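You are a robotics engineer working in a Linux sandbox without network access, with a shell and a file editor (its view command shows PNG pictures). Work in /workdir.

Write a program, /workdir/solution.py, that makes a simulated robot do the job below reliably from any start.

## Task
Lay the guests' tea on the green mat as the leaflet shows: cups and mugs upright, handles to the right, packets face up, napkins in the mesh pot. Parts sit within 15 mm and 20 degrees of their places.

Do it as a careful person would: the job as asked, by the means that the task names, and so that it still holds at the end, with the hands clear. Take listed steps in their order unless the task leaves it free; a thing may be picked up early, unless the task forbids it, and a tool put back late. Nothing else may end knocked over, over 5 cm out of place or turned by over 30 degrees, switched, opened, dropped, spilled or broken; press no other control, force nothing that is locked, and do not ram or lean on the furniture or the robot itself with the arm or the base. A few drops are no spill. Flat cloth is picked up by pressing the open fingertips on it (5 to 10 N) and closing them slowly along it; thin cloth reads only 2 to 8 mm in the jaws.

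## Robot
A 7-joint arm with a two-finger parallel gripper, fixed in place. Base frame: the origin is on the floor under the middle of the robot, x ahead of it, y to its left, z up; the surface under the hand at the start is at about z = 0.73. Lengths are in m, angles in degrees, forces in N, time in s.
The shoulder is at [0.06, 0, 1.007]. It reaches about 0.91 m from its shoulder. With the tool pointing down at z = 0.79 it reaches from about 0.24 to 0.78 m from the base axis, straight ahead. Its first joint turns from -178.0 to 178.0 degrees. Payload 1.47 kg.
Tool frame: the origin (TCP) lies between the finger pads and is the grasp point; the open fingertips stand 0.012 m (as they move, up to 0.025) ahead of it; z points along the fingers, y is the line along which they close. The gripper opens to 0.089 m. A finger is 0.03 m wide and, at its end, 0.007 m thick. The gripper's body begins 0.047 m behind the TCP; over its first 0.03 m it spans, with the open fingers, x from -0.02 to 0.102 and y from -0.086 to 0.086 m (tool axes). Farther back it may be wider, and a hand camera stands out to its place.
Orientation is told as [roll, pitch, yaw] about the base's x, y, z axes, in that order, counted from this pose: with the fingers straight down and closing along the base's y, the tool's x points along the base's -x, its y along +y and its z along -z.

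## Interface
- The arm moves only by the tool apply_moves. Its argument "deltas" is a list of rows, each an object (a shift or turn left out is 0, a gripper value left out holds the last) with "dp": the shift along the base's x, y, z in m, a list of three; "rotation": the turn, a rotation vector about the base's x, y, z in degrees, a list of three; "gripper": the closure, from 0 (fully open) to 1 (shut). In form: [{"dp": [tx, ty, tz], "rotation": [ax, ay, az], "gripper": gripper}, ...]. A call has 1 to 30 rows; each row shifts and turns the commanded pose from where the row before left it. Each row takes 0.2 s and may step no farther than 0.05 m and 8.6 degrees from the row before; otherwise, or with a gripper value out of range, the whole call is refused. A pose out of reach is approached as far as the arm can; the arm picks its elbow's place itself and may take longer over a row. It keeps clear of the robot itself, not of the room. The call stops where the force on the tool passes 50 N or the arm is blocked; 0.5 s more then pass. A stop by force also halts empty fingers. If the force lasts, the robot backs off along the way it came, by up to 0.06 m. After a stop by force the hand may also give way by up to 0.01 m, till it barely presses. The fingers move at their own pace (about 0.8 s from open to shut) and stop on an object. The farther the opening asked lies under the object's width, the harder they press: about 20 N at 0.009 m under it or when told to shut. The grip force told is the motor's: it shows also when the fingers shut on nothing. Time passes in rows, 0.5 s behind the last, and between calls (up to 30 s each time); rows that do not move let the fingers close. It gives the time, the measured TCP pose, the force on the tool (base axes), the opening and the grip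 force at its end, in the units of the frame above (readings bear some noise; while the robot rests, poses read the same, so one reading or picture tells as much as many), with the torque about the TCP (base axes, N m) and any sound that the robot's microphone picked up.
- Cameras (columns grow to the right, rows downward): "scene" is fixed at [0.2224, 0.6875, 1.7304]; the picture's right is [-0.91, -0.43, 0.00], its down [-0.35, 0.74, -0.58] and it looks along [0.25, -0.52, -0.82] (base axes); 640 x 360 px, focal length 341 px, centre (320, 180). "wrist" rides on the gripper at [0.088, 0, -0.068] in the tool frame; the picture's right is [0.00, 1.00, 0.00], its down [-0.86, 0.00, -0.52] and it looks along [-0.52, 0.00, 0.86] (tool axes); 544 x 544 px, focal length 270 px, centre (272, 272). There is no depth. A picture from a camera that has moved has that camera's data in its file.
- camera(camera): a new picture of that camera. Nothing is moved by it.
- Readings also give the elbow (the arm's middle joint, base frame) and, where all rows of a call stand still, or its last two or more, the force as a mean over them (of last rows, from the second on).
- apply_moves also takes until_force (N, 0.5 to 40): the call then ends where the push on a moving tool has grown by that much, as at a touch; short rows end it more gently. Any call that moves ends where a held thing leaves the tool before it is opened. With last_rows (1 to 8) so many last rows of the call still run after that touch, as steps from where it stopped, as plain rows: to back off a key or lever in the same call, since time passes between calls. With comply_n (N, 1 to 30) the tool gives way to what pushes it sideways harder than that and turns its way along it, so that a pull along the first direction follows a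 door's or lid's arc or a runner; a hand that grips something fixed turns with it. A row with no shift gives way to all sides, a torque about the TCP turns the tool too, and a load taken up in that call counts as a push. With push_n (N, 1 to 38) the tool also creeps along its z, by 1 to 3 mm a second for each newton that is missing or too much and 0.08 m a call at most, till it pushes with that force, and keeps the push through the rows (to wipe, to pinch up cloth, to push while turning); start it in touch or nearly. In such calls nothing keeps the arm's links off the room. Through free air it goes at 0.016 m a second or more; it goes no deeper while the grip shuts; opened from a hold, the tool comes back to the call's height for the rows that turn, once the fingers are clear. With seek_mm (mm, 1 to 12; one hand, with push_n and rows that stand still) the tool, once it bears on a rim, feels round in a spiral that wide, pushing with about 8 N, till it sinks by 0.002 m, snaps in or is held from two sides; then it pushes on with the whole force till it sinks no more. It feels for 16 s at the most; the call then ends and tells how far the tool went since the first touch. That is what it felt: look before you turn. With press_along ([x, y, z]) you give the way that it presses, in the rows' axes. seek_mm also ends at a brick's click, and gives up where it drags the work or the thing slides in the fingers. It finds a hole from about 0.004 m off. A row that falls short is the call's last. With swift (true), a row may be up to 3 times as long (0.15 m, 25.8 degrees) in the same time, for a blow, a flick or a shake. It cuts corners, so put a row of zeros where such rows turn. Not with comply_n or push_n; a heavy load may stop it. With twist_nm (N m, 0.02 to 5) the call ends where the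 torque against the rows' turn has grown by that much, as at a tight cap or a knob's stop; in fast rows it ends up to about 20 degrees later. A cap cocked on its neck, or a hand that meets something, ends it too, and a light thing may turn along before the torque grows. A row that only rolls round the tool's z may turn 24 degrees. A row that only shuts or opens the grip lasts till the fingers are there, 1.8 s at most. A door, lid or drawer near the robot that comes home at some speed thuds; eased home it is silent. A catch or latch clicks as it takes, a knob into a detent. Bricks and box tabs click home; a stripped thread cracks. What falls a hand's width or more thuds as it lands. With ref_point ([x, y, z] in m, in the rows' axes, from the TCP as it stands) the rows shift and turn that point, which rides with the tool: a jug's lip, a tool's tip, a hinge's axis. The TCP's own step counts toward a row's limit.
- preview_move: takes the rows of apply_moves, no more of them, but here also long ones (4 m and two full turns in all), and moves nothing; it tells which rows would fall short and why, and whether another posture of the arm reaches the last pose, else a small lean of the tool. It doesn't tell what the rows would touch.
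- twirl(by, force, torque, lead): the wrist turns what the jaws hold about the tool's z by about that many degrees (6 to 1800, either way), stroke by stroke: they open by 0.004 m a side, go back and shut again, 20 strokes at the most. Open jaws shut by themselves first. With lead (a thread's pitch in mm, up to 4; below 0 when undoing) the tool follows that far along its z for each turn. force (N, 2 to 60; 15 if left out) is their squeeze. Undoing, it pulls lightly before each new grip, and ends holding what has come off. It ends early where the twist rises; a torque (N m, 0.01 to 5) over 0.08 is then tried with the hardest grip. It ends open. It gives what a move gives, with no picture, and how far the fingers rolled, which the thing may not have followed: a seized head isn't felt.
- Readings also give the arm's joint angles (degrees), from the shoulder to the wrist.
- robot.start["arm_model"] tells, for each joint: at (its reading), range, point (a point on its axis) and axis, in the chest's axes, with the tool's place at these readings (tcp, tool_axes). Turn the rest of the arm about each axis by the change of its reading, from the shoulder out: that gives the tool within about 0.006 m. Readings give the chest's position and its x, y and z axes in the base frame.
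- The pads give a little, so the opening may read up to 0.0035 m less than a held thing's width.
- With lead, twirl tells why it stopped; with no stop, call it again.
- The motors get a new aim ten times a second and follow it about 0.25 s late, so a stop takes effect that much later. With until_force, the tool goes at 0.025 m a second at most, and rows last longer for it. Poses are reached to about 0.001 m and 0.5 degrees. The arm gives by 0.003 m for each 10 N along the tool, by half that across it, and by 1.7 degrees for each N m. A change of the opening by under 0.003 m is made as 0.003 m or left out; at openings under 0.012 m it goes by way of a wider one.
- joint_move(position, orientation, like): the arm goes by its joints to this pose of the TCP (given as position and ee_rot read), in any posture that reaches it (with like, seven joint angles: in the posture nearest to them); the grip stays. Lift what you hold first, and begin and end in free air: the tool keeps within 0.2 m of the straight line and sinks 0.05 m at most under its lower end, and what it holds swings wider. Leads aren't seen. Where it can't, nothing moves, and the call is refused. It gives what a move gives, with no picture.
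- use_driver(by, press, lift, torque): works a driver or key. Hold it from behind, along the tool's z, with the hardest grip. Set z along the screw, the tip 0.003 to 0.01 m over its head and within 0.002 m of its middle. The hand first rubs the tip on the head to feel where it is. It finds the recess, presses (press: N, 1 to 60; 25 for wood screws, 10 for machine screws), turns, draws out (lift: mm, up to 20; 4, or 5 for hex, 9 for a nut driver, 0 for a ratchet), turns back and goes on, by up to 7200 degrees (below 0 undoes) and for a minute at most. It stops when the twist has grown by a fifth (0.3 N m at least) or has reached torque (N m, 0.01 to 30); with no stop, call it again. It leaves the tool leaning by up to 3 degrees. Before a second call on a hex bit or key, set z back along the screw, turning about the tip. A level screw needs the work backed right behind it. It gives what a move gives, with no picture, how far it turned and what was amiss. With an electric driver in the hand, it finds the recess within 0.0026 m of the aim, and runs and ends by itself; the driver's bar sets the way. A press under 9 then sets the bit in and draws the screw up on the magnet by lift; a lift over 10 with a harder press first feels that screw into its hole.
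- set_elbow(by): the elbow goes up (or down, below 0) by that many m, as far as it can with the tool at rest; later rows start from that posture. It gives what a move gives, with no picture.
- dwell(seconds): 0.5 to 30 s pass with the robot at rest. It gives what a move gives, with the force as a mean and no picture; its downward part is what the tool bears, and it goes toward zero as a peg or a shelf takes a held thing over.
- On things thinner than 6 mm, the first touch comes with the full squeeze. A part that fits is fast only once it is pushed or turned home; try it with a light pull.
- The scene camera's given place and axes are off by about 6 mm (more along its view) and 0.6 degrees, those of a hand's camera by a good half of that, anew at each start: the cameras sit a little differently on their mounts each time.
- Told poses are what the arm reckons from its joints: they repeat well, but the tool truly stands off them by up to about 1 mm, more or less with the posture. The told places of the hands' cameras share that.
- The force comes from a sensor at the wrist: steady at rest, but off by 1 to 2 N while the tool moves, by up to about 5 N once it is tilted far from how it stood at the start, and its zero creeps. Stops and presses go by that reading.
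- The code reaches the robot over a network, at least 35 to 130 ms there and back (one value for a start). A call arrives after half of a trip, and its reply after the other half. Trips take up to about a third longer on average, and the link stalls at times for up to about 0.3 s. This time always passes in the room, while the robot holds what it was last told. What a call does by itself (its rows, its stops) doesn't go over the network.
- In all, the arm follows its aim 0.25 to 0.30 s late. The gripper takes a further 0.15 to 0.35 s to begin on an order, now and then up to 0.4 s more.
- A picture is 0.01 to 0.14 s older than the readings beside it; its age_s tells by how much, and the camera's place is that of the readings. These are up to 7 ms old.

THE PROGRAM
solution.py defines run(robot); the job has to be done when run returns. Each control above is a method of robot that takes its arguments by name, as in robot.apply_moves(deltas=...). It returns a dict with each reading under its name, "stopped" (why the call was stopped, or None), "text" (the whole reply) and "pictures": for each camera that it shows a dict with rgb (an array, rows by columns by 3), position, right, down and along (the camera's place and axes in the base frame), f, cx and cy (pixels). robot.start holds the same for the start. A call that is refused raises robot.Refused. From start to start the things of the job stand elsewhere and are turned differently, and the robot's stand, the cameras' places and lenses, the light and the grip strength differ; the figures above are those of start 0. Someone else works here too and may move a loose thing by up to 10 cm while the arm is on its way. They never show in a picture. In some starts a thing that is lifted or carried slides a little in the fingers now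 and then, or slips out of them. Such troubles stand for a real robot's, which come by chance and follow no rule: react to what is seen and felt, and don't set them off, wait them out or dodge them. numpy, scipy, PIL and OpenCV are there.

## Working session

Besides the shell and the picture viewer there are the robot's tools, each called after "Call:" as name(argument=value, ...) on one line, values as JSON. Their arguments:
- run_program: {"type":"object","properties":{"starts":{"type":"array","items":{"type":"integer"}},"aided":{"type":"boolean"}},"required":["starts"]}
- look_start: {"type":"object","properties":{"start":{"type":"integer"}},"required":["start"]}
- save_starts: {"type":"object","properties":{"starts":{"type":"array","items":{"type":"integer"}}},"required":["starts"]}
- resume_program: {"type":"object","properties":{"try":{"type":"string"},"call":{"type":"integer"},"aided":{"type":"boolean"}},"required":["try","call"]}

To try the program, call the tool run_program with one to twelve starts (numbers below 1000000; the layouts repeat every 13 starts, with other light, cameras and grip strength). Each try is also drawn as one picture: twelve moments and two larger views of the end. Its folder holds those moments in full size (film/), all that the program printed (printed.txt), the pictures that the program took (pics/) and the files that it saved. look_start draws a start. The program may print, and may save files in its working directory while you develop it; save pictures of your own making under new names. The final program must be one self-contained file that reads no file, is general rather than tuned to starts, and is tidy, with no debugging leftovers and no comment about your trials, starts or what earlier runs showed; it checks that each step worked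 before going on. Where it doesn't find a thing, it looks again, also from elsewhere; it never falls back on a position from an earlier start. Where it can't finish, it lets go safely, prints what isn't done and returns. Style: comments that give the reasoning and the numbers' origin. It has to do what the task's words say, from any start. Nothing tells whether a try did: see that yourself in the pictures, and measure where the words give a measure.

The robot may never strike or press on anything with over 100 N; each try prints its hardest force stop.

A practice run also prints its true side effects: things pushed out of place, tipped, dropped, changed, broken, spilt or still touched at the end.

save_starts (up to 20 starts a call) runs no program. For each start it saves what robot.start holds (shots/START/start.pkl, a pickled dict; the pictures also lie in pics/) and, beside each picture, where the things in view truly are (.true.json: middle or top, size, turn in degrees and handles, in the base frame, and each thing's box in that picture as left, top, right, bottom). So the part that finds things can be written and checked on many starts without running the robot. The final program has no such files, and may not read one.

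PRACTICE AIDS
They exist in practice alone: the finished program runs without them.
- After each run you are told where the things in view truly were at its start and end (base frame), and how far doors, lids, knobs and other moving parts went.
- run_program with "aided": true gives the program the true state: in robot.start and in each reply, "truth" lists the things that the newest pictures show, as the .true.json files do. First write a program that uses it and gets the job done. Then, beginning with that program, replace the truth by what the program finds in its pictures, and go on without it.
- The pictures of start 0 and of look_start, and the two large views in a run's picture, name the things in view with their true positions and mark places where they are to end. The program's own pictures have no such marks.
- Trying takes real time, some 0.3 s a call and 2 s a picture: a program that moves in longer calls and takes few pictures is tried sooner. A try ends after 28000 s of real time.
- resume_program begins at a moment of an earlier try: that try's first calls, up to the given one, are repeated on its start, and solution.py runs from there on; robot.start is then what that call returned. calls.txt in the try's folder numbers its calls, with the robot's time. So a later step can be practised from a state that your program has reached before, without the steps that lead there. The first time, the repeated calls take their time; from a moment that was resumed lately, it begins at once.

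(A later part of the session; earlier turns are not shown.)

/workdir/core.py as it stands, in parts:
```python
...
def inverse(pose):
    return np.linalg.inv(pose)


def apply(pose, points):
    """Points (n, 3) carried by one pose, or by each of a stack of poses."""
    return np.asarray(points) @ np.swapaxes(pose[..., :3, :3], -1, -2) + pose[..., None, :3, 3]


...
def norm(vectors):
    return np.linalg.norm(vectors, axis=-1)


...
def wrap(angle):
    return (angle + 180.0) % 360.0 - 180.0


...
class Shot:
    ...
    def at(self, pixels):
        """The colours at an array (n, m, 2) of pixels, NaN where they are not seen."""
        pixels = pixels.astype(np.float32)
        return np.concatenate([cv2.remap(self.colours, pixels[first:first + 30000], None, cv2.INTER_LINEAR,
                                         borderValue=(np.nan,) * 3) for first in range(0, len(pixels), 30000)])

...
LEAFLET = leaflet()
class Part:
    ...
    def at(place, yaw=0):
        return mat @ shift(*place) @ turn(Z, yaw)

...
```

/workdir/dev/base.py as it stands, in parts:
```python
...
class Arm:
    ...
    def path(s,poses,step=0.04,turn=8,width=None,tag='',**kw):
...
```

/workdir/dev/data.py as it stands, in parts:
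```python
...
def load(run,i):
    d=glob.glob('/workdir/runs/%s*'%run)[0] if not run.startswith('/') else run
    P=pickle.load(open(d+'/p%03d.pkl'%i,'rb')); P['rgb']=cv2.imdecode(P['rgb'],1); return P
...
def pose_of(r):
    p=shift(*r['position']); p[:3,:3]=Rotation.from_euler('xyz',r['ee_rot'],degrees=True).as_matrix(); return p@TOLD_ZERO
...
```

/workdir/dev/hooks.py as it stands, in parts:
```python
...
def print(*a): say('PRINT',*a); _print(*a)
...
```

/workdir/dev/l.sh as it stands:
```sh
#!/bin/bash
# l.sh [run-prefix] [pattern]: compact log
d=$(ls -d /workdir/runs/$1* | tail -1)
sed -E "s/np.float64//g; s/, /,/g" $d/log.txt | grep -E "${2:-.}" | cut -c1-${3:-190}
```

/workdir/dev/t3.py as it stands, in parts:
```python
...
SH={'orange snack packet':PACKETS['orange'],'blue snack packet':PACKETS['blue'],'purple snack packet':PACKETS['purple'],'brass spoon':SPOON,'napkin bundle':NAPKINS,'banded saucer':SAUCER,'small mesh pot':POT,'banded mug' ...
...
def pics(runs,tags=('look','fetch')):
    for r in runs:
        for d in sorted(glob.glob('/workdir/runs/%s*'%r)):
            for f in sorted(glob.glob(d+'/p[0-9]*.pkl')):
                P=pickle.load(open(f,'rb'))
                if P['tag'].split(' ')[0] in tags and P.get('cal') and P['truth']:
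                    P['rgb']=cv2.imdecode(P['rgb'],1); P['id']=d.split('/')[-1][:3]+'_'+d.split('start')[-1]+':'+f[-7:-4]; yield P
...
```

View /workdir/view/s.png

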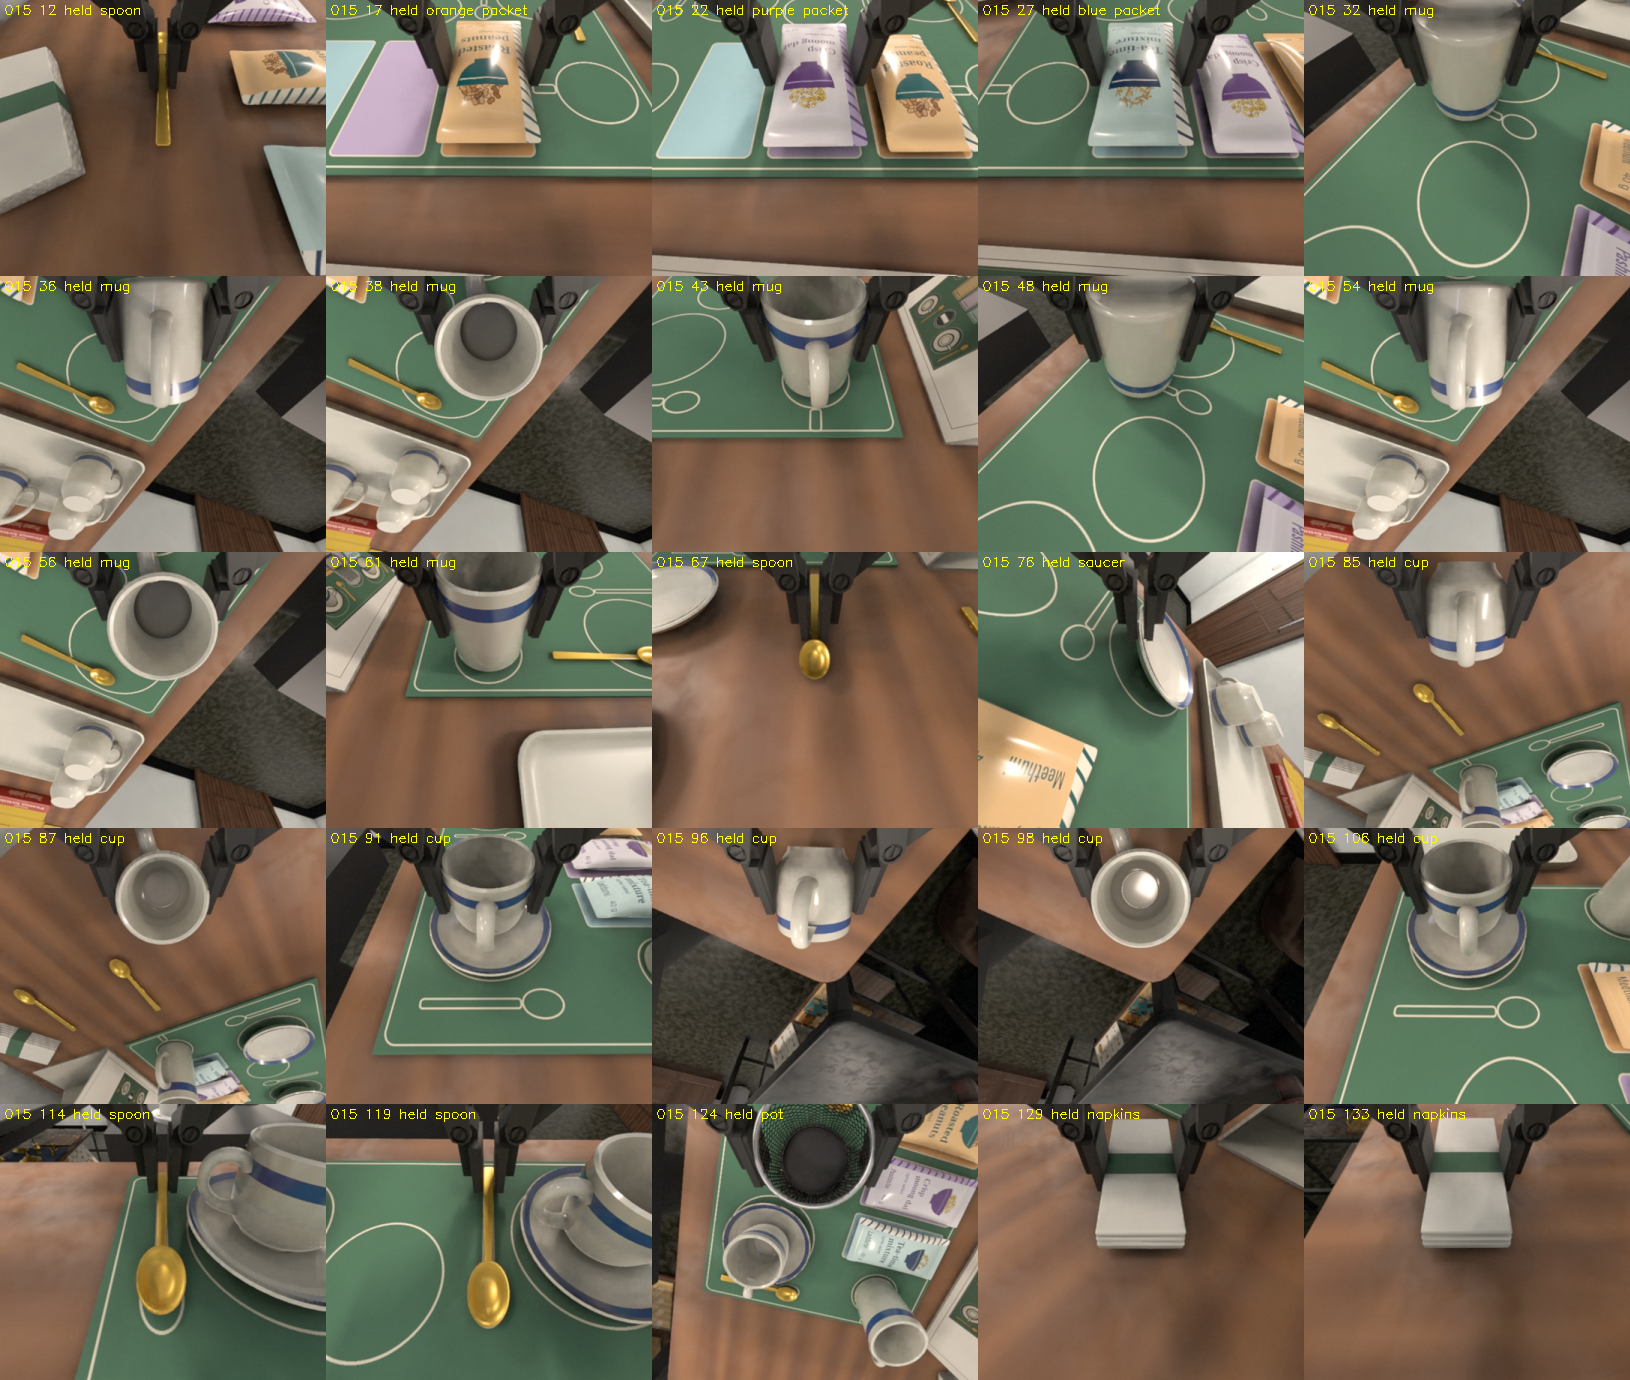

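Call:
run_program(starts=[19,20,21,22,24,13], aided=true)

```text
start 19: the program ran to its end; ended at 59 s after 35 calls; force stops 0; side effects: none; picture: runs/016_start19/film.png
truly, at the start (base frame, m): banded saucer middle [0.438, -0.217, 0.74], turned -180.0 degrees; banded cup middle [0.404, 0.462, 0.762], turned -174.0 degrees; banded mug middle [0.511, 0.462, 0.77], turned -174.0 degrees; brass spoon middle [0.448, 0.567, 0.733], turned -173.0 degrees; banded saucer middle [0.445, -0.36, 0.74], turned 101.0 degrees; banded cup middle [0.404, 0.369, 0.762], turned 177.0 degrees; banded mug middle [0.512, 0.37, 0.77], turned 177.0 degrees; brass spoon middle [0.862, 0.335, 0.733], turned -124.0 degrees; orange snack packet middle [0.61, -0.261, 0.741], turned -80.0 degrees; purple snack packet middle [0.589, -0.362, 0.741], turned -85.0 degrees; blue snack packet middle [0.599, -0.173, 0.741], turned -89.0 degrees; small mesh pot middle [0.69, 0.375, 0.774], turned -171.0 degrees; napkin bundle middle [0.767, -0.249, 0.739], turned 11.0 degrees; cup tray middle [0.462, 0.416, 0.738], turned -90.0 degrees; green tea mat middle [0.527, 0.085, 0.732], turned -90.0 degrees
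truly, at the end (base frame, m): banded saucer middle [0.438, -0.217, 0.74], turned -180.0 degrees; banded cup middle [0.404, 0.462, 0.762], turned -174.0 degrees; banded mug middle [0.511, 0.462, 0.77], turned -174.0 degrees; brass spoon middle [0.448, 0.567, 0.733], turned -173.0 degrees; banded saucer middle [0.445, -0.36, 0.74], turned 101.0 degrees; banded cup middle [0.404, 0.369, 0.762], turned 177.0 degrees; banded mug middle [0.512, 0.37, 0.77], turned 177.0 degrees; brass spoon middle [0.862, 0.335, 0.733], turned -124.0 degrees; orange snack packet middle [0.61, -0.261, 0.741], turned -80.0 degrees; purple snack packet middle [0.589, -0.362, 0.741], turned -85.0 degrees; blue snack packet middle [0.599, -0.173, 0.741], turned -89.0 degrees; small mesh pot middle [0.69, 0.375, 0.774], turned -171.0 degrees; napkin bundle middle [0.767, -0.249, 0.739], turned 11.0 degrees; spoon rest middle [0.661, 0.479, 0.735], turned -90.0 degrees; cup tray middle [0.462, 0.416, 0.738], turned -90.0 degrees; red brittle carton middle [0.495, 0.643, 0.738], turned 2.0 degrees
~~~~^^
  File "solution.py", line 1638, in g
    t=_time.process_time(); r=f(s,*a,**k); _T[name]=_T.get(name,0)+_time.process_time()-t
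                              ~^^^^^^^^^^
  File "solution.py", line 1279, in survey
    shots += self.sweep([(0, -0.36), (0.3, -0.36), (0.28, 0), (0.3, 0.4), (0, 0.4)])
             ~~~~~~~~~~^^^^^^^^^^^^^^^^^^^^^^^^^^^^^^^^^^^^^^^^^^^^^^^^^^^^^^^^^^^^^
  File "solution.py", line 1271, in sweep
    self.travel(hand)
    ~~~~~~~~~~~^^^^^^
  File "solution.py", line 1376, in travel
    raise Mishap("there is no free way")
<run_path>.Mishap: there is no free way

start 20: the program ran to its end; ended at 1514 s after 865 calls; force stops 0; side effects: none; picture: runs/016_start20/film.png
truly, at the start (base frame, m): banded saucer middle [0.348, -0.269, 0.74], turned 65.0 degrees; banded cup middle [0.328, 0.454, 0.762], turned -174.0 degrees; banded mug middle [0.435, 0.454, 0.77], turned -174.0 degrees; brass spoon middle [0.551, 0.362, 0.744], turned -83.0 degrees; banded saucer middle [0.384, -0.421, 0.74], turned 73.0 degrees; banded cup middle [0.328, 0.362, 0.762], turned 177.0 degrees; banded mug middle [0.435, 0.362, 0.77], turned 177.0 degrees; brass spoon middle [0.597, 0.518, 0.733], turned -39.0 degrees; orange snack packet middle [0.492, -0.308, 0.741], turned -88.0 degrees; purple snack packet middle [0.611, -0.413, 0.741], turned -90.0 degrees; blue snack packet middle [0.51, -0.223, 0.741], turned -88.0 degrees; small mesh pot middle [0.716, 0.319, 0.774], turned -17.0 degrees; napkin bundle middle [0.723, -0.279, 0.739], turned -28.0 degrees; green tea mat middle [0.427, 0.035, 0.732], turned -90.0 degrees; spoon rest middle [0.572, 0.363, 0.735], turned -83.0 degrees; cup tray middle [0.386, 0.409, 0.738], turned -90.0 degrees
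truly, at the end (base frame, m): banded saucer middle [0.353, 0.172, 0.744], turned 21.0 degrees; banded cup middle [0.353, 0.16, 0.766], turned -89.0 degrees; banded mug middle [0.512, 0.188, 0.77], turned -89.0 degrees; brass spoon middle [0.351, -0.144, 0.737], turned 0.0 degrees; banded saucer middle [0.353, -0.067, 0.744], turned 104.0 degrees; banded cup middle [0.353, -0.079, 0.766], turned -89.0 degrees; banded mug middle [0.513, -0.129, 0.77], turned -90.0 degrees; brass spoon middle [0.349, 0.103, 0.737], turned 0.0 degrees; orange snack packet middle [0.51, 0.111, 0.745], turned -90.0 degrees; purple snack packet middle [0.51, 0.034, 0.745], turned -90.0 degrees; blue snack packet middle [0.511, -0.039, 0.745], turned -90.0 degrees; small mesh pot middle [0.381, 0.035, 0.778], turned -47.0 degrees; napkin bundle middle [0.382, 0.036, 0.796], turned -90.0 degrees; green tea mat middle [0.427, 0.035, 0.732], turned -90.0 degrees; tea setting leaflet middle [0.727, 0.026, 0.863], turned -92.0 degrees
truly, parts that move: yellow mailer right inner wall turns from 90 (shut) to 0 (open) degrees: 0 at the start, 0 to 0 on the way, 0 at the end
mug: it is no longer where it was; looking again
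mug: it is no longer where it was; looking again
mug: it is no longer where it was; looking again
mug: it is no longer where it was; looking again
mug: it is no longer where it was; looking again
mug: it is no longer where it was; looking again
mug: it is no longer where it was; looking again
mug: it is no longer where it was; looking again
mug: it is no longer where it was; looking again
mug: the fingers met something; looking again

start 21: the program ran to its end; ended at 1465 s after 834 calls; force stops 0; side effects: none; picture: runs/016_start21/film.png
truly, at the start (base frame, m): banded saucer middle [0.359, -0.165, 0.74], turned 178.0 degrees; banded cup middle [0.377, 0.474, 0.762], turned 180.0 degrees; banded mug middle [0.484, 0.463, 0.77], turned 180.0 degrees; brass spoon middle [0.618, 0.397, 0.744], turned -83.0 degrees; banded saucer middle [0.379, -0.323, 0.74], turned -63.0 degrees; banded cup middle [0.367, 0.383, 0.762], turned 171.0 degrees; banded mug middle [0.474, 0.372, 0.77], turned 171.0 degrees; brass spoon middle [0.68, 0.456, 0.733], turned -82.0 degrees; orange snack packet middle [0.539, -0.261, 0.741], turned -92.0 degrees; purple snack packet middle [0.574, -0.362, 0.741], turned -86.0 degrees; blue snack packet middle [0.541, -0.183, 0.741], turned -89.0 degrees; small mesh pot middle [0.749, 0.396, 0.774], turned 77.0 degrees; napkin bundle middle [0.707, -0.237, 0.739], turned -24.0 degrees; green tea mat middle [0.477, 0.085, 0.732], turned -90.0 degrees; tea setting leaflet middle [0.781, 0.062, 0.863], turned -94.0 degrees
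truly, at the end (base frame, m): banded saucer middle [0.403, 0.22, 0.744], turned 133.0 degrees; banded cup middle [0.403, 0.209, 0.766], turned -89.0 degrees; banded mug middle [0.561, 0.238, 0.77], turned -92.0 degrees; brass spoon middle [0.399, 0.152, 0.737], turned 0.0 degrees; banded saucer middle [0.402, -0.026, 0.744], turned -64.0 degrees; banded cup middle [0.402, -0.036, 0.766], turned -90.0 degrees; banded mug middle [0.562, -0.081, 0.77], turned -94.0 degrees; brass spoon middle [0.674, 0.456, 0.733], turned -79.0 degrees; orange snack packet middle [0.56, 0.16, 0.745], turned -90.0 degrees; purple snack packet middle [0.56, 0.085, 0.745], turned -91.0 degrees; blue snack packet middle [0.561, 0.01, 0.745], turned -90.0 degrees; small mesh pot middle [0.431, 0.085, 0.778], turned 93.0 degrees; napkin bundle middle [0.432, 0.086, 0.796], turned -90.0 degrees; green tea mat middle [0.477, 0.085, 0.732], turned -90.0 degrees; tea setting leaflet middle [0.781, 0.062, 0.863], turned -94.0 degrees
truly, parts that move: yellow mailer right inner wall turns from 90 (shut) to 0 (open) degrees: 0 at the start, 0 to 0 on the way, 0 at the end
mug: it is not to be seen; looking again
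mug: the fingers met something; looking again
cup: it is no longer where it was; looking again
cup: it is no longer where it was; looking again
spoon: the jaws did not close on it; looking again
spoon: it is no longer where it was; looking again
spoon: it is no longer where it was; looking again
spoon: it is no longer where it was; looking again
spoon: it is no longer where it was; looking again
spoon: it is no longer where it was; looking again
spoon: it is no longer where it was; looking again
spoon: it is no longer where it was; looking again
spoon: it is no longer where it was; looking again
spoon: it is no longer where it was; looking again
spoon: it is no longer where it was; looking again
spoon: it is no longer where it was; looking again
Not done: the spoon is not in its place.

start 22: the program ran to its end; ended at 1395 s after 786 calls; force stops 0; side effects: none; picture: runs/016_start22/film.png
truly, at the start (base frame, m): banded saucer middle [0.488, 0.082, 0.74], turned 143.0 degrees; banded cup middle [-0.034, 0.57, 0.762], turned -135.0 degrees; banded mug middle [0.049, 0.637, 0.77], turned -135.0 degrees; brass spoon middle [0.316, 0.773, 0.733], turned -65.0 degrees; banded saucer middle [0.595, -0.027, 0.74], turned -139.0 degrees; banded cup middle [0.023, 0.498, 0.762], turned -144.0 degrees; banded mug middle [0.107, 0.565, 0.77], turned -144.0 degrees; brass spoon middle [0.218, 0.441, 0.737], turned 38.0 degrees; orange snack packet middle [0.654, 0.142, 0.741], turned -41.0 degrees; purple snack packet middle [0.726, 0.077, 0.741], turned -44.0 degrees; blue snack packet middle [0.58, 0.181, 0.741], turned -43.0 degrees; small mesh pot middle [0.255, 0.614, 0.774], turned -139.0 degrees; napkin bundle middle [0.754, 0.225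, 0.739], turned 43.0 degrees; green tea mat middle [0.348, 0.327, 0.732], turned -45.0 degrees; cup tray middle [0.04, 0.571, 0.738], turned -51.0 degrees; spoon rest middle [0.164, 0.7, 0.735], turned -45.0 degrees
truly, at the end (base frame, m): banded saucer middle [0.198, 0.369, 0.744], turned -157.0 degrees; banded cup middle [0.209, 0.36, 0.766], turned -43.0 degrees; banded mug middle [0.3, 0.493, 0.77], turned -44.0 degrees; brass spoon middle [0.246, 0.32, 0.737], turned 45.0 degrees; banded saucer middle [0.37, 0.198, 0.744], turned -124.0 degrees; banded cup middle [0.381, 0.188, 0.766], turned -43.0 degrees; banded mug middle [0.525, 0.27, 0.77], turned -40.0 degrees; brass spoon middle [0.42, 0.146, 0.737], turned 45.0 degrees; orange snack packet middle [0.354, 0.437, 0.745], turned -45.0 degrees; purple snack packet middle [0.408, 0.386, 0.745], turned -45.0 degrees; blue snack packet middle [0.461, 0.332, 0.745], turned -45.0 degrees; small mesh pot middle [0.316, 0.294, 0.778], turned -138.0 degrees; napkin bundle middle [0.316, 0.291, 0.796], turned 135.0 degrees; green tea mat middle [0.348, 0.327, 0.732], turned -45.0 degrees; tea setting leaflet middle [0.552, 0.527, 0.863], turned -42.0 degrees
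truly, parts that move: yellow mailer right inner wall turns from 90 (shut) to 0 (open) degrees: 0 at the start, 0 to 0 on the way, 0 at the end; yellow mailer right front ear turns from 90 (shut) to 0 (open) degrees: -0 at the start, -0 to -0 on the way, -0 at the end; yellow mailer right wall top turns from 90 (shut) to 0 (open) degrees: 0 at the start, 0 to 0 on the way, 0 at the end
mug: the fingers met something; looking again
mug: the fingers met something; looking again
cup: the jaws did not close on it; looking again
spoon: the arm stopped: stopped in row 3: the held thing left the tool; the commanded pose is now the measured one; looking again

start 24: the program ran to its end; ended at 1375 s after 802 calls; force stops 0; side effects: none; picture: runs/016_start24/film.png
truly, at the start (base frame, m): banded saucer middle [0.309, -0.305, 0.741], turned 39.0 degrees; banded cup middle [0.32, 0.318, 0.762], turned -177.0 degrees; banded mug middle [0.428, 0.312, 0.77], turned -177.0 degrees; brass spoon middle [0.56, 0.415, 0.743], turned 73.0 degrees; banded saucer middle [0.341, -0.463, 0.74], turned 171.0 degrees; banded cup middle [0.315, 0.226, 0.762], turned 174.0 degrees; banded mug middle [0.423, 0.22, 0.77], turned 174.0 degrees; brass spoon middle [0.743, 0.286, 0.733], turned -125.0 degrees; orange snack packet middle [0.48, -0.406, 0.741], turned -93.0 degrees; purple snack packet middle [0.497, -0.503, 0.741], turned -98.0 degrees; blue snack packet middle [0.504, -0.323, 0.741], turned -89.0 degrees; small mesh pot middle [0.559, 0.225, 0.774], turned 180.0 degrees; napkin bundle middle [0.623, -0.403, 0.739], turned 15.0 degrees; cup tray middle [0.376, 0.269, 0.738], turned -93.0 degrees; green tea mat middle [0.427, -0.065, 0.732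], turned -90.0 degrees; spoon rest middle [0.554, 0.361, 0.735], turned -83.0 degrees
truly, at the end (base frame, m): banded saucer middle [0.351, 0.071, 0.744], turned -5.0 degrees; banded cup middle [0.351, 0.059, 0.766], turned -91.0 degrees; banded mug middle [0.51, 0.087, 0.77], turned -91.0 degrees; brass spoon middle [0.352, 0.001, 0.737], turned 0.0 degrees; banded saucer middle [0.35, -0.176, 0.744], turned -143.0 degrees; banded cup middle [0.349, -0.187, 0.766], turned -91.0 degrees; banded mug middle [0.512, -0.23, 0.77], turned -90.0 degrees; brass spoon middle [0.351, -0.245, 0.737], turned 0.0 degrees; orange snack packet middle [0.509, 0.011, 0.745], turned -90.0 degrees; purple snack packet middle [0.51, -0.065, 0.745], turned -90.0 degrees; blue snack packet middle [0.512, -0.141, 0.745], turned -90.0 degrees; small mesh pot middle [0.383, -0.066, 0.778], turned -180.0 degrees; napkin bundle middle [0.38, -0.067, 0.796], turned 90.0 degrees; green tea mat middle [0.427, -0.065, 0.732], turned -90.0 degrees; tea setting leaflet middle [0.731, -0.063, 0.863], turned -95.0 degrees
truly, parts that move: yellow mailer right inner wall turns from 90 (shut) to 0 (open) degrees: 0 at the start, 0 to 0 on the way, 0 at the end; yellow mailer right lid wing turns from 90 (shut) to 0 (open) degrees: 0 at the start, 0 to 0 on the way, 0 at the end
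mug: it is no longer where it was; looking again
cup: it is no longer where it was; looking again
cup: it is no longer where it was; looking again
cup: it is no longer where it was; looking again
cup: it is no longer where it was; looking again

start 13: the program ran to its end; ended at 1463 s after 843 calls; force stops 0; side effects: none; picture: runs/016_start13/film.png
truly, at the start (base frame, m): banded saucer middle [0.387, -0.179, 0.74], turned -131.0 degrees; banded cup middle [0.37, 0.491, 0.762], turned -168.0 degrees; banded mug middle [0.476, 0.503, 0.77], turned -168.0 degrees; brass spoon middle [0.465, 0.272, 0.737], turned 135.0 degrees; banded saucer middle [0.386, -0.351, 0.74], turned -64.0 degrees; banded cup middle [0.38, 0.399, 0.762], turned -177.0 degrees; banded mug middle [0.487, 0.411, 0.77], turned -177.0 degrees; brass spoon middle [0.66, 0.597, 0.733], turned 6.0 degrees; orange snack packet middle [0.544, -0.282, 0.741], turned -96.0 degrees; purple snack packet middle [0.594, -0.363, 0.741], turned 91.0 degrees; blue snack packet middle [0.558, -0.186, 0.741], turned -82.0 degrees; small mesh pot middle [0.747, 0.397, 0.774], turned 27.0 degrees; napkin bundle middle [0.753, -0.231, 0.739], turned 0.0 degrees; green tea mat middle [0.477, 0.085, 0.732], turned -90.0 degrees
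truly, at the end (base frame, m): banded saucer middle [0.402, 0.221, 0.744], turned -161.0 degrees; banded cup middle [0.402, 0.211, 0.766], turned -90.0 degrees; banded mug middle [0.561, 0.24, 0.77], turned -90.0 degrees; brass spoon middle [0.4, -0.093, 0.737], turned 0.0 degrees; banded saucer middle [0.403, -0.018, 0.744], turned -33.0 degrees; banded cup middle [0.404, -0.027, 0.766], turned -89.0 degrees; banded mug middle [0.562, -0.081, 0.77], turned -90.0 degrees; brass spoon middle [0.4, 0.153, 0.737], turned -1.0 degrees; orange snack packet middle [0.56, 0.16, 0.745], turned -90.0 degrees; purple snack packet middle [0.56, 0.085, 0.745], turned -89.0 degrees; blue snack packet middle [0.561, 0.01, 0.745], turned -90.0 degrees; small mesh pot middle [0.432, 0.084, 0.778], turned 58.0 degrees; napkin bundle middle [0.428, 0.084, 0.796], turned -89.0 degrees; green tea mat middle [0.477, 0.085, 0.732], turned -90.0 degrees; tea setting leaflet middle [0.77, 0.083, 0.863], turned -95.0 degrees
truly, parts that move: yellow mailer right inner wall turns from 90 (shut) to 0 (open) degrees: 0 at the start, 0 to 0 on the way, 0 at the end; yellow mailer right lid wing turns from 90 (shut) to 0 (open) degrees: 0 at the start, 0 to 0 on the way, 0 at the end
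mug: it is no longer where it was; looking again
mug: the fingers met something; looking again
```

```bash
cd /workdir && cat dev/data.py | head -40; time python3 dev/t3.py 014 015 016 2>&1 | cut -c1-230
```

```text
import sys,glob,pickle,numpy as np,cv2
sys.path.insert(0,'/workdir')
def load(run,i):
    d=glob.glob('/workdir/runs/%s*'%run)[0] if not run.startswith('/') else run
    P=pickle.load(open(d+'/p%03d.pkl'%i,'rb')); P['rgb']=cv2.imdecode(P['rgb'],1); return P
def start(run):
    d=glob.glob('/workdir/runs/%s*'%run)[0] if not run.startswith('/') else run
    return pickle.load(open(d+'/start.pkl','rb'))
SURVEYS=sorted(glob.glob('/workdir/runs/01[01]_start*'),key=lambda d:int(d.split('start')[1]))
def sheet(ims,cols,name='s'):
    h=max(i.shape[0] for i in ims); w=max(i.shape[1] for i in ims)
    ims=[np.pad(i if i.ndim==3 else np.dstack([i]*3),((0,h-i.shape[0]),(0,w-i.shape[1]),(0,0))) for i in ims]
    while len(ims)%cols: ims.append(np.zeros_like(ims[0]))
    cv2.imwrite('/workdir/view/%s.png'%name,np.vstack([np.hstack(ims[i:i+cols]) for i in range(0,len(ims),cols)])[:,:,::-1])
from core import *
def pose_of(r):
    p=shift(*r['position']); p[:3,:3]=Rotation.from_euler('xyz',r['ee_rot'],degrees=True).as_matrix(); return p@TOLD_ZERO
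def shot(P,mounting=np.eye(4),tint=0.0): return Shot(P,pose_of(P['reading']),P['reading']['grip_width'],mounting,tint)
def truths(d):
    T={}
    for f in sorted(glob.glob(d+'/p[0-9]*.pkl')):
        for t in pickle.load(open(f,'rb'))['truth'] or []: T[(t['name'],round(t['centre'][0],2),round(t['centre'][1],2))]=t
    return list(T.values())
def tint_of(S,mat):
    return np.nanmedian(np.concatenate([s.sample(grid(mat,.14,.19,.005)).reshape(-1,3) for s in S]),0)-MAT_COLOUR
def truth_pose(t):
    n=t['name']; y=t['yaw']; c=np.array(t['centre'],float); z=t['foot_top_z'][0]
    if 'packet' in n or 'napkin' in n or 'mat' in n or 'leaflet' in n: y+=90
    if n in('banded cup','banded mug'):
        c[:2]-=np.array([np.cos(np.radians(y)),np.sin(np.radians(y))])*(t['size'][0]-.058)/2
    return shift(c[0],c[1],z)@turn(Z,y)
def survey(d,idx=range(9)):
    mat,mount=pickle.load(open('/tmp/cal.pkl','rb'))[d]
    Ps=[load(d,i) for i in idx]; tint=tint_of([shot(load(d,i),mount) for i in range(4)],mat)
    return mat,[shot(P,mount,tint) for P in Ps]
def show(c,gain=1.0): return np.clip(np.exp(np.nan_to_num(c@np.linalg.inv(TO_COLOUR).T,nan=-9))*200*gain,0,255).astype(np.uint8)
('blue packet', 0, 'fetch') 8 score [0.85 0.87 0.87] mean [-1.5  -0.55  0.19] max [3.5  2.25 1.5 ] worst 014_16:025 [0.65, 0.8, 0.82, 1.0, 0.98]
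('blue packet', 0, 'look') 16 score [0.9  0.93 0.93] mean [-1.68 -0.36  0.26] max [2.5  1.49 1.88] worst 016_22:023 [0.81, 1.0, 0.77, 1.0, 0.87]
('cup', 0, 'fetch') 16 score [0.85 0.91 0.93] mean [-1.12 -0.27  0.47] max [2.   1.99 3.75] worst 015_17:089 [1.0, 0.96, 0.52, 1.0]
('cup', 0, 'look') 35 score [0.36 1.   1.01] mean [-0.35 -0.27  0.3 ] max [2.49 2.   3.  ] worst 016_13:102 [1.0, 0.94, 0.01, 0.95]
('cup', 1, 'fetch') 40 score [0.79 0.85 0.87] mean [-2.1 -0.3  0.5] max [3.55 2.77 3.75] worst 016_22:087 [1.0, 0.36, 0.86, 1.0, 0.94]
('cup', 1, 'look') 41 score [0.9  0.91 0.93] mean [-1.42  0.03  0.43] max [2.75 2.05 2.62] worst 014_16:094 [1.0, 0.56, 1.0, 1.0, 0.99]
('mug', 0, 'fetch') 20 score [0.77 0.82 0.84] mean [-0.64 -0.16  0.22] max [2.28 2.53 3.75] worst 016_21:038 [0.99, 0.66, 0.67, 0.75]
('mug', 0, 'look') 69 score [0.32 0.62 0.85] mean [ 0.03 -0.24 -0.33] max [2.76 2.51 4.5 ] worst 016_13:036 [1.0, 0.98, 0.0, 0.98]
('mug', 1, 'fetch') 46 score [0.5  0.59 0.81] mean [-0.05 -0.19 -1.04] max [15.73  6.   18.75] worst 016_20:048 [1.0, 0.67, 0.75, 1.0, 0.05]
('mug', 1, 'look') 46 score [0.94 0.97 0.97] mean [-0.33  0.06  0.82] max [2.54 2.26 4.13] worst 015_17:045 [1.0, 0.91, 0.78, 1.0, 0.99]
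('napkins', 0, 'look') 14 score [0.99 1.   1.01] mean [-0.09 -0.21  0.43] max [1.   1.55 2.25] worst 016_13:133 [1.0, 1.0, 0.94]
('napkins', 1, 'fetch') 13 score [0.93 0.94 0.94] mean [-0.07 -0.02  0.2 ] max [1.24 0.51 0.75] worst 015_17:131 [1.0, 0.78, 0.95, 1.0, 0.88]
('napkins', 1, 'look') 13 score [0.95 0.95 0.96] mean [-0.11  0.17  0.2 ] max [1.   1.25 0.75] worst 016_24:119 [1.0, 0.79, 0.96, 1.0, 0.96]
('orange packet', 0, 'fetch') 8 score [0.74 0.76 0.78] mean [-1.54  0.27  0.33] max [3.   1.05 0.75] worst 016_22:010 [0.58, 0.5, 0.73, 1.0, 0.97]
('orange packet', 0, 'look') 16 score [0.81 0.84 0.88] mean [-1.56 -0.16 -0.14] max [2.5 2.5 3. ] worst 016_22:013 [0.63, 0.99, 0.63, 1.0, 0.83]
('pot', 0, 'fetch') 6 score [0.86 0.87 0.91] mean [ 0.5   0.08 -0.  ] max [2.5 1.5 0. ] worst 016_24:115 [1.0, 0.61, 1.0]
('pot', 0, 'look') 14 score [0.93 0.96 0.98] mean [-0.02  0.54 -0.  ] max [1.5 2.  0. ] worst 015_17:125 [0.86, 0.91, 1.0]
('purple packet', 0, 'fetch') 8 score [0.86 0.9  0.91] mean [-1.67  0.23  0.56] max [3.   1.03 1.13] worst 016_24:015 [0.7, 1.0, 0.73, 0.91, 0.96]
('purple packet', 0, 'look') 16 score [0.88 0.9  0.91] mean [-1.58 -0.06 -0.16] max [3.25 1.5  1.88] worst 016_22:018 [0.73, 1.0, 0.79, 1.0, 0.88]
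('saucer', 0, 'fetch') 21 score [0.64 0.72 0.73] mean [-0.67  0.2   0.  ] max [4.5 5.5 0. ] worst 016_24:059 [1.0, 0.44, 0.57]
('saucer', 0, 'look') 38 score [0.99 0.99 0.99] mean [0.12 0.09 0.  ] max [1.25 1.75 0.  ] worst 016_13:068 [1.0, 0.99, 0.94]
('spoon', 0, 'fetch') 37 score [0.25 0.25 0.94] mean [-0.01 -0.14 -0.31] max [4.   2.25 2.63] worst 016_21:130 [1.0, 0.77, 1.0, 0.0, 0.92, 0.0, 0.73]
('spoon', 0, 'look') 58 score [0.9  0.93 0.93] mean [ 0.64 -0.12  0.41] max [3.5  2.25 2.62] worst 016_20:110 [1.0, 0.78, 1.0, 1.0, 0.84, 0.77, 0.88]
false ('blue packet', 0) 17 [(0.68, '014_16:028', 'snack packet', 0, 13), (0.66, '016_20:023', 'snack packet', 0, 13), (0.66, '015_17:028', 'snack packet', 0, 12), (0.65, '016_24:023', 'snack packet', 0, 12)]
false ('cup', 0) 175 [(0.75, '016_13:104', 'banded cup', 0, 24), (0.74, '016_13:091', 'banded cup', 0, 21), (0.73, '016_13:104', 'banded cup', 0, 26), (0.71, '016_20:109', 'anded saucer', 0, 20)]
false ('cup', 1) 347 [(0.82, '016_24:073', 'banded cup', 180, 43), (0.82, '015_17:082', 'banded cup', 180, 42), (0.81, '016_21:079', 'banded cup', 180, 43), (0.81, '016_13:104', 'banded cup', 0, 30)]
false ('mug', 0) 147 [(0.71, '016_20:051', 'banded cup', 180, 20), (0.7, '016_24:039', 'banded cup', 180, 19), (0.7, '016_20:047', 'banded cup', 180, 20), (0.7, '016_20:045', 'banded cup', 180, 20)]
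false ('mug', 1) 474 [(0.89, '015_16:048', 'banded mug', 0, 120), (0.88, '016_21:042', 'apkin bundle', 90, 126), (0.84, '016_21:057', 'banded mug', 0, 149), (0.83, '016_24:028', 'anded saucer', 2, 42)]
false ('napkins', 1) 17 [(0.63, '016_21:141', 'apkin bundle', 90, 13), (0.62, '016_24:119', 'apkin bundle', 90, 13), (0.62, '016_22:128', 'apkin bundle', 180, 47), (0.62, '016_20:133', 'apkin bundle', 90, 15)]
false ('orange packet', 0) 4 [(0.62, '016_13:013', 'snack packet', 0, 35), (0.61, '016_20:009', 'snack packet', 0, 35), (0.61, '016_13:009', 'snack packet', 0, 35), (0.6, '016_22:013', 'snack packet', 0, 35)]
false ('purple packet', 0) 7 [(0.65, '015_17:023', 'snack packet', 0, 12), (0.62, '016_13:018', 'snack packet', 0, 39), (0.62, '015_16:023', 'snack packet', 0, 12), (0.61, '015_17:023', 'snack packet', 0, 39)]
false ('spoon', 0) 7 [(0.66, '016_21:111', 'brass spoon', 0, 12), (0.65, '015_16:013', 'brass spoon', 0, 16), (0.64, '015_17:115', 'brass spoon', 0, 16), (0.62, '015_17:068', 'brass spoon', 0, 20)]
real	1m5.598s
user	1m0.406s
sys	0m4.540s
```

```bash
cd /workdir && for r in 016_start20 016_start21 016_start22 016_start24 016_start13; do echo $r; dev/l.sh $r 'pic .* look|LOOK (mug|cup)' | awk '/pic/{p=$3} /LOOK/{ if ($0 ~ /dyaw -?[0-9][0-9]/ || $0 ~ /\[ *-?[0-9][0-9]/ || $0 ~ / -?[0-9][0-9]+\.[0-9]* *\]/) print p, $0}' | cut -c1-120; done
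```

```text
016_start20
73 LOOK mug 0 (0.083 0.165 0.000 8) ERR [-2.  -0.5] dyaw 97 tilt 0 foot 0.734
016_start21
68 LOOK mug 0 (0.085 0.166 0.000 7) ERR [-0.7 -0. ] dyaw 99 tilt 0 foot 0.734
016_start22
28 LOOK mug 1 (-0.088 0.067 0.000 33) ERR [ 2.  -0.4] dyaw -85 tilt 180 foot 0.734
30 LOOK mug 1 (-0.089 0.068 0.000 31) ERR [ 0.4 -0.3] dyaw -87 tilt 180 foot 0.734
016_start24
016_start13
60 LOOK mug 0 (0.085 0.167 0.000 4) ERR [-0.2 -0.4] dyaw 94 tilt 0 foot 0.734
```

```bash
cd /workdir && python3 dev/crop.py mug 0.075 016_20:73 016_21:68 016_22:28 016_22:30 016_13:60 016_20:45 016_20:48 016_20:47 016_21:38 016_13:36 015_17:45 015_17:49 016_24:39 015_16:48 016_21:42; dev/l.sh 016_start20 'pic|LOOK|FETCH|PRINT' | sed -n '/#.* pic 41 /,/pic 5[3] /p' | cut -c1-110
```

```text
  #240 pic 41 held mug
  #250 pic 42 look mug
LOOK mug 0 (0.086 -0.151 0.000 -90) ERR [0.7 0.4] dyaw 0 tilt 0 foot 0.734
  #256 pic 43 look mug
LOOK mug 1 (0.022 0.421 -0.004 -174) ERR [0.3 0.2] dyaw 0 tilt 180 foot 0.734
FETCH mug [-0.    -0.     0.049] yaw 180 lean 0
  #261 pic 44 fetch mug
PRINT mug: it is no longer where it was; looking again
  #265 pic 45 look mug
LOOK mug 1 (0.022 0.421 -0.004 -173) ERR [0.3 0.7] dyaw 2 tilt 180 foot 0.734
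FETCH mug [-0.    -0.     0.049] yaw 180 lean 0
  #269 pic 46 fetch mug
PRINT mug: it is no longer where it was; looking again
  #273 pic 47 look mug
LOOK mug 1 (0.022 0.421 -0.004 -172) ERR [-0.   0.9] dyaw 2 tilt 180 foot 0.734
FETCH mug [-0.    -0.     0.049] yaw 180 lean 0
  #277 pic 48 fetch mug
PRINT mug: it is no longer where it was; looking again
  #281 pic 49 look mug
LOOK mug 1 (0.022 0.421 -0.004 -173) ERR [0.  0.6] dyaw 1 tilt 180 foot 0.734
FETCH mug [-0.    -0.     0.049] yaw 180 lean 0
  #285 pic 50 fetch mug
PRINT mug: it is no longer where it was; looking again
  #289 pic 51 look mug
LOOK mug 1 (0.022 0.421 -0.004 -173) ERR [0.1 0.4] dyaw 2 tilt 180 foot 0.734
FETCH mug [-0.    -0.     0.049] yaw 180 lean 0
  #293 pic 52 fetch mug
PRINT mug: it is no longer where it was; looking again
  #297 pic 53 look mug
```

View /workdir/view/s.png

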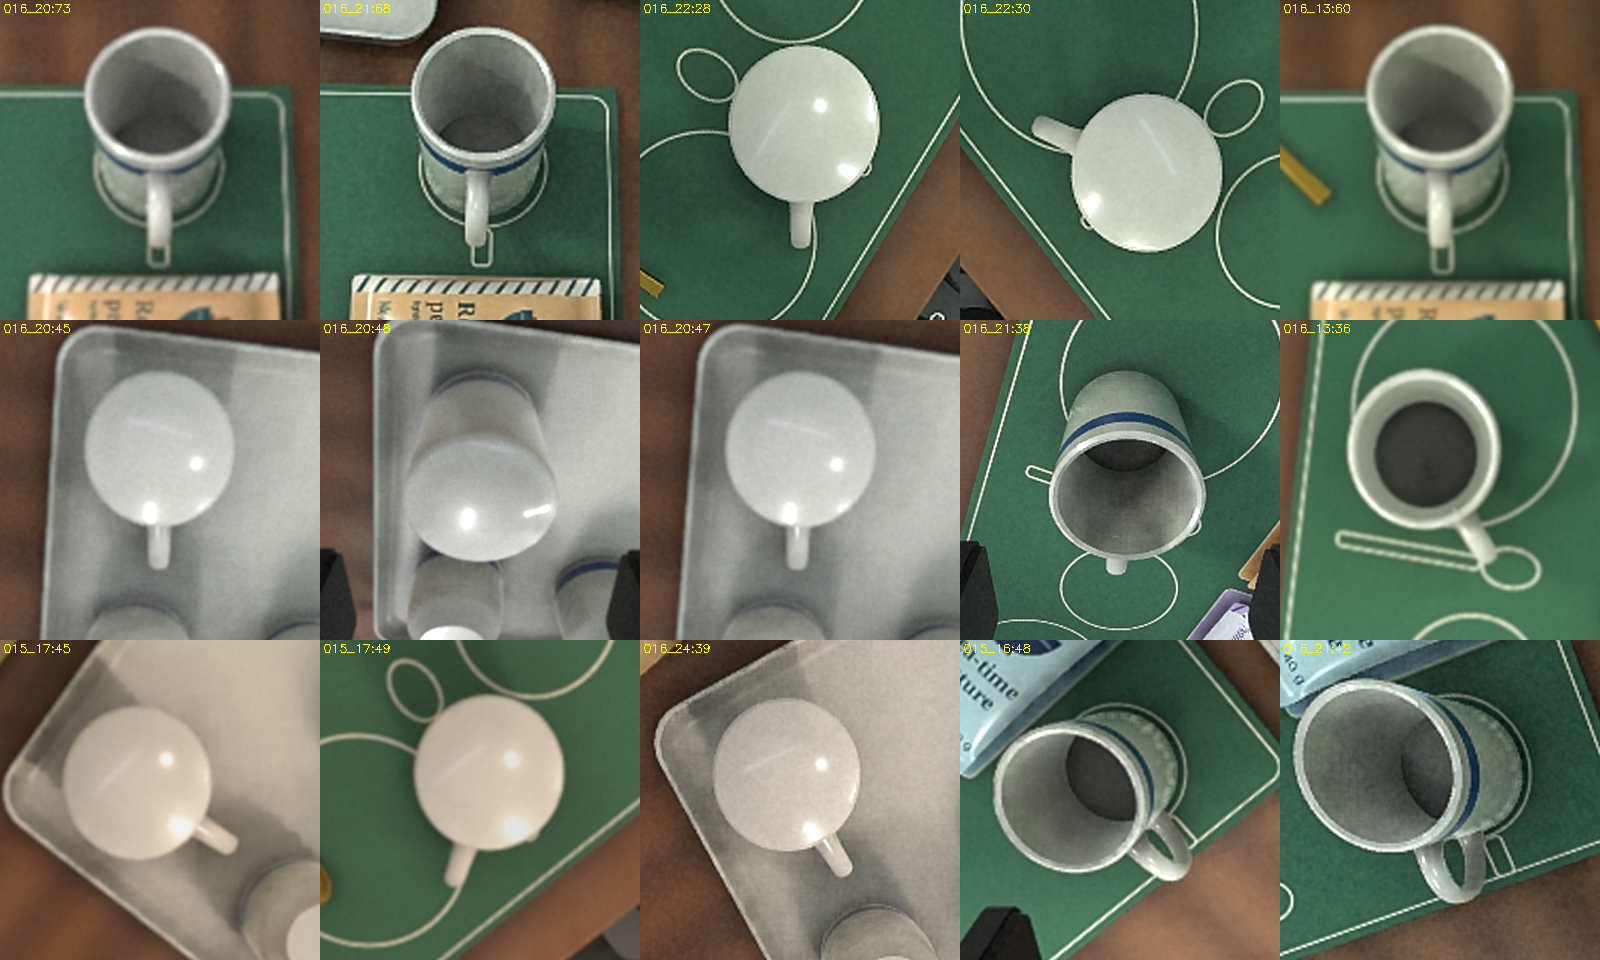

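```bash
cd /workdir && cat > dev/t5.py <<'E'
# in-hand offsets from truth: t5.py RUN..
import sys; sys.path.insert(0,'/workdir/dev')
from t3 import *
np.set_printoptions(precision=0,suppress=True,linewidth=200)
R={}; at=None
for P in pics(sys.argv[1:],('at','held')):
    tag,name=P['tag'].split(' ',1); T=[t for t in P['truth'] if t['name'] in SH and SH[t['name']][0].name==name]
    if not T: continue
    H=pose_of(P['reading']); t=min(T,key=lambda t:norm(np.array(t['centre'])-H[:3,3])); c=apply(inverse(H),[t['centre']])[0]
    if tag=='at': at=(name,c,t); continue
    if at is None or at[0]!=name: continue
    e=P['note']['hand']; exp=H@inverse(e); tl=np.degrees(np.arccos(np.clip(exp[2,2],-1,1)))
    R.setdefault((name[-6:],P['note']['shape']),[]).append((P['id'],1e3*(c-at[1]),t['tilt'],round(tl),t['foot_top_z'][0]))
for k,v in sorted(R.items()):
    x=np.array([y[1] for y in v]); print(k,len(v),'median',np.median(x,0),[(y[0],y[1],y[2]) for y in sorted(v,key=lambda y:-norm(y[1]-np.median(x,0)))[:4]])
E
python3 dev/t5.py 014 015 016 | sed 's/array//g'; python3 - <<'E'
import pickle
P=pickle.load(open('/workdir/runs/015_start17/p036.pkl','rb'))
print([t for t in P['truth'] if 'mug' in t['name']][:2])
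E
```

```text
('apkins', 1) 13 median [0. 0. 1.] [('015_17:129', ([0., 2., 1.]), 90), ('015_17:141', ([ 1., -1.,  1.]), 0), ('015_16:122', ([ 0., -0.,  2.]), 0), ('016_24:122', ([-1.,  0.,  0.]), 180)]
('cup', 0) 14 median [0. 0. 0.] [('015_17:091', ([0., 2., 1.]), 0), ('015_16:083', ([-1.,  2.,  0.]), 0), ('015_16:094', ([-0.,  2.,  0.]), 0), ('016_21:090', ([-0., -1.,  0.]), 0)]
('cup', 1) 31 median [-0. -0.  1.] [('015_17:096', ([-1.,  2.,  6.]), 92), ('015_16:077', ([-2.,  1.,  2.]), 88), ('014_16:115', ([-0., -2.,  1.]), 180), ('016_13:084', ([ 0., -2.,  1.]), 90)]
('cup', 2) 15 median [0. 2. 0.] [('016_22:080', ([ 1., -4.,  0.]), 2), ('015_17:087', ([-1., -4.,  1.]), 3), ('016_13:097', ([-0., -3.,  0.]), 3), ('015_16:079', ([ 0., -3., -1.]), 3)]
('mug', 0) 16 median [-0.  0.  0.] [('016_21:040', ([-0., -2.,  1.]), 0), ('016_20:041', ([ 1., -2.,  0.]), 0), ('016_21:065', ([ 1., -2.,  1.]), 0), ('016_22:064', ([-1.,  2.,  0.]), 0)]
('mug', 1) 32 median [ 0. -0.  0.] [('016_24:048', ([-1., -3.,  0.]), 90), ('015_16:032', ([-1.,  1.,  2.]), 179), ('015_17:054', ([0., 1., 2.]), 90), ('014_16:032', ([-1.,  2.,  1.]), 180)]
('mug', 2) 16 median [-0. -1.  1.] [('016_21:033', ([-1.,  4.,  0.]), 0), ('016_20:066', ([-0.,  3.,  1.]), 1), ('016_13:053', ([-0.,  3.,  1.]), 0), ('016_24:050', ([-1., -4.,  0.]), 0)]
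('packet', 0) 24 median [0. 0. 1.] [('014_16:027', ([-1., -1.,  5.]), 1), ('016_24:012', ([-0.,  1.,  2.]), 0), ('014_16:022', ([-0.,  2., -0.]), 0), ('016_21:012', ([0., 2., 0.]), 0)]
('pot', 0) 7 median [ 0.  0. -0.] [('016_22:121', ([0., 2., 1.]), 0), ('016_13:122', ([-1.,  1.,  0.]), 0), ('015_17:124', ([ 1.,  0., -0.]), 0), ('016_20:127', ([ 0., -0.,  0.]), 0)]
('saucer', 0) 8 median [-0.  7.  5.] [('014_16:067', ([-2., -9.,  5.]), 11), ('016_13:079', ([ 0., -8.,  5.]), 9), ('016_24:067', ([-0., 11.,  5.]), 9), ('014_16:062', ([-2.,  9.,  5.]), 11)]
('spoon', 0) 23 median [-0.  0. -0.] [('016_20:118', ([-3.,  7.,  0.]), 0), ('015_16:012', ([-0., -3., -0.]), 2), ('016_22:116', ([ 2.,  2., -0.]), 0), ('015_17:067', ([-2.,  0.,  0.]), 5)]
[{'name': 'banded mug', 'centre': [0.424, 0.518, 0.77], 'size': [0.084, 0.058, 0.072], 'yaw': -172.0, 'tilt': 180, 'foot_top_z': [0.734, 0.806]}, {'name': 'banded mug', 'centre': [0.338, 0.202, 0.79], 'size': [0.084, 0.058, 0.072], 'yaw': 24.0, 'tilt': 90, 'foot_top_z': [0.747, 0.833]}]
```

```bash
cd /workdir && cat > dev/t6.py <<'E'
# things that moved while not held: t6.py RUN..
import sys; sys.path.insert(0,'/workdir/dev')
from t3 import *
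for r in sys.argv[1:]:
  for d in sorted(glob.glob('/workdir/runs/%s*'%r)):
    known={}; touched=None; out=[]; prev=''
    for f in sorted(glob.glob(d+'/p[0-9]*.pkl')):
        P=pickle.load(open(f,'rb')); H=pose_of(P['reading']); cur={}
        for t in P['truth'] or []: cur.setdefault(t['name'],[]).append(t)
        tag=P['tag'].split(' ')[0]
        for n,ts in cur.items():
            two=n in('banded mug','banded cup','banded saucer','brass spoon'); K=known.setdefault(n,[]); free=list(range(len(K)))
            new=[]
            for t in ts:
                c=np.array(t['centre']); m=[i for i in free if norm(K[i]['c']-c)<.006]
                if m: free.remove(m[0]); K[m[0]].update(c=c,t=t,seen=f[-7:-4])
                else: new.append(t)
            for t in new:
                c=np.array(t['centre'])
                if len(K)<1+two: K.append(dict(c=c,t=t,h=False,seen=f[-7:-4])); continue
                i=min(free,key=lambda i:norm(K[i]['c']-c)-K[i]['h']); free.remove(i)
                if not K[i]['h']: out.append('%s seen %s->%s (%s) from %s by %s turn %d hand %.0f'%(n[-10:],K[i]['seen'],f[-7:-4],P['tag'],K[i]['c'],np.round(1e3*(c-K[i]['c'])),wrap(t['yaw']-K[i]['t']['yaw']),1e3*norm(H[:3,3]-K[i]['c'])))
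                K[i].update(c=c,t=t,seen=f[-7:-4])
            for k in K:
                if tag in('at','held') and norm(k['c']-H[:3,3])<.075 and SH.get(n,[LEAFLET])[0].name==P['tag'].split(' ',1)[1]: k['h']=True
                elif tag=='look' and k['seen']==f[-7:-4]: k['h']=False
    print(d[-11:]); print('\n'.join('  '+o for o in out))
E
python3 dev/t6.py 014 015 016 | cut -c1-150
```

```text
014_start16
  banded cup seen 081->082 (fetch cup) from [0.327 0.307 0.762] by [69. 40.  0.] turn -8 hand 84
015_start16
  banded mug seen 040->041 (at mug) from [ 0.492 -0.323  0.766] by [-52. -77.   0.] turn 0 hand 18
015_start17
  banded cup seen 100->101 (at cup) from [ 0.342 -0.271  0.758] by [64. 32.  0.] turn -1 hand 20
016_start13

016_start19

016_start20

016_start21
  banded cup seen 079->080 (fetch cup) from [0.367 0.383 0.762] by [36.  6.  0.] turn 2 hand 81
016_start22
  banded cup seen 093->094 (at cup) from [0.63  0.028 0.758] by [ 13. -50.   0.] turn 1 hand 22
016_start24
```

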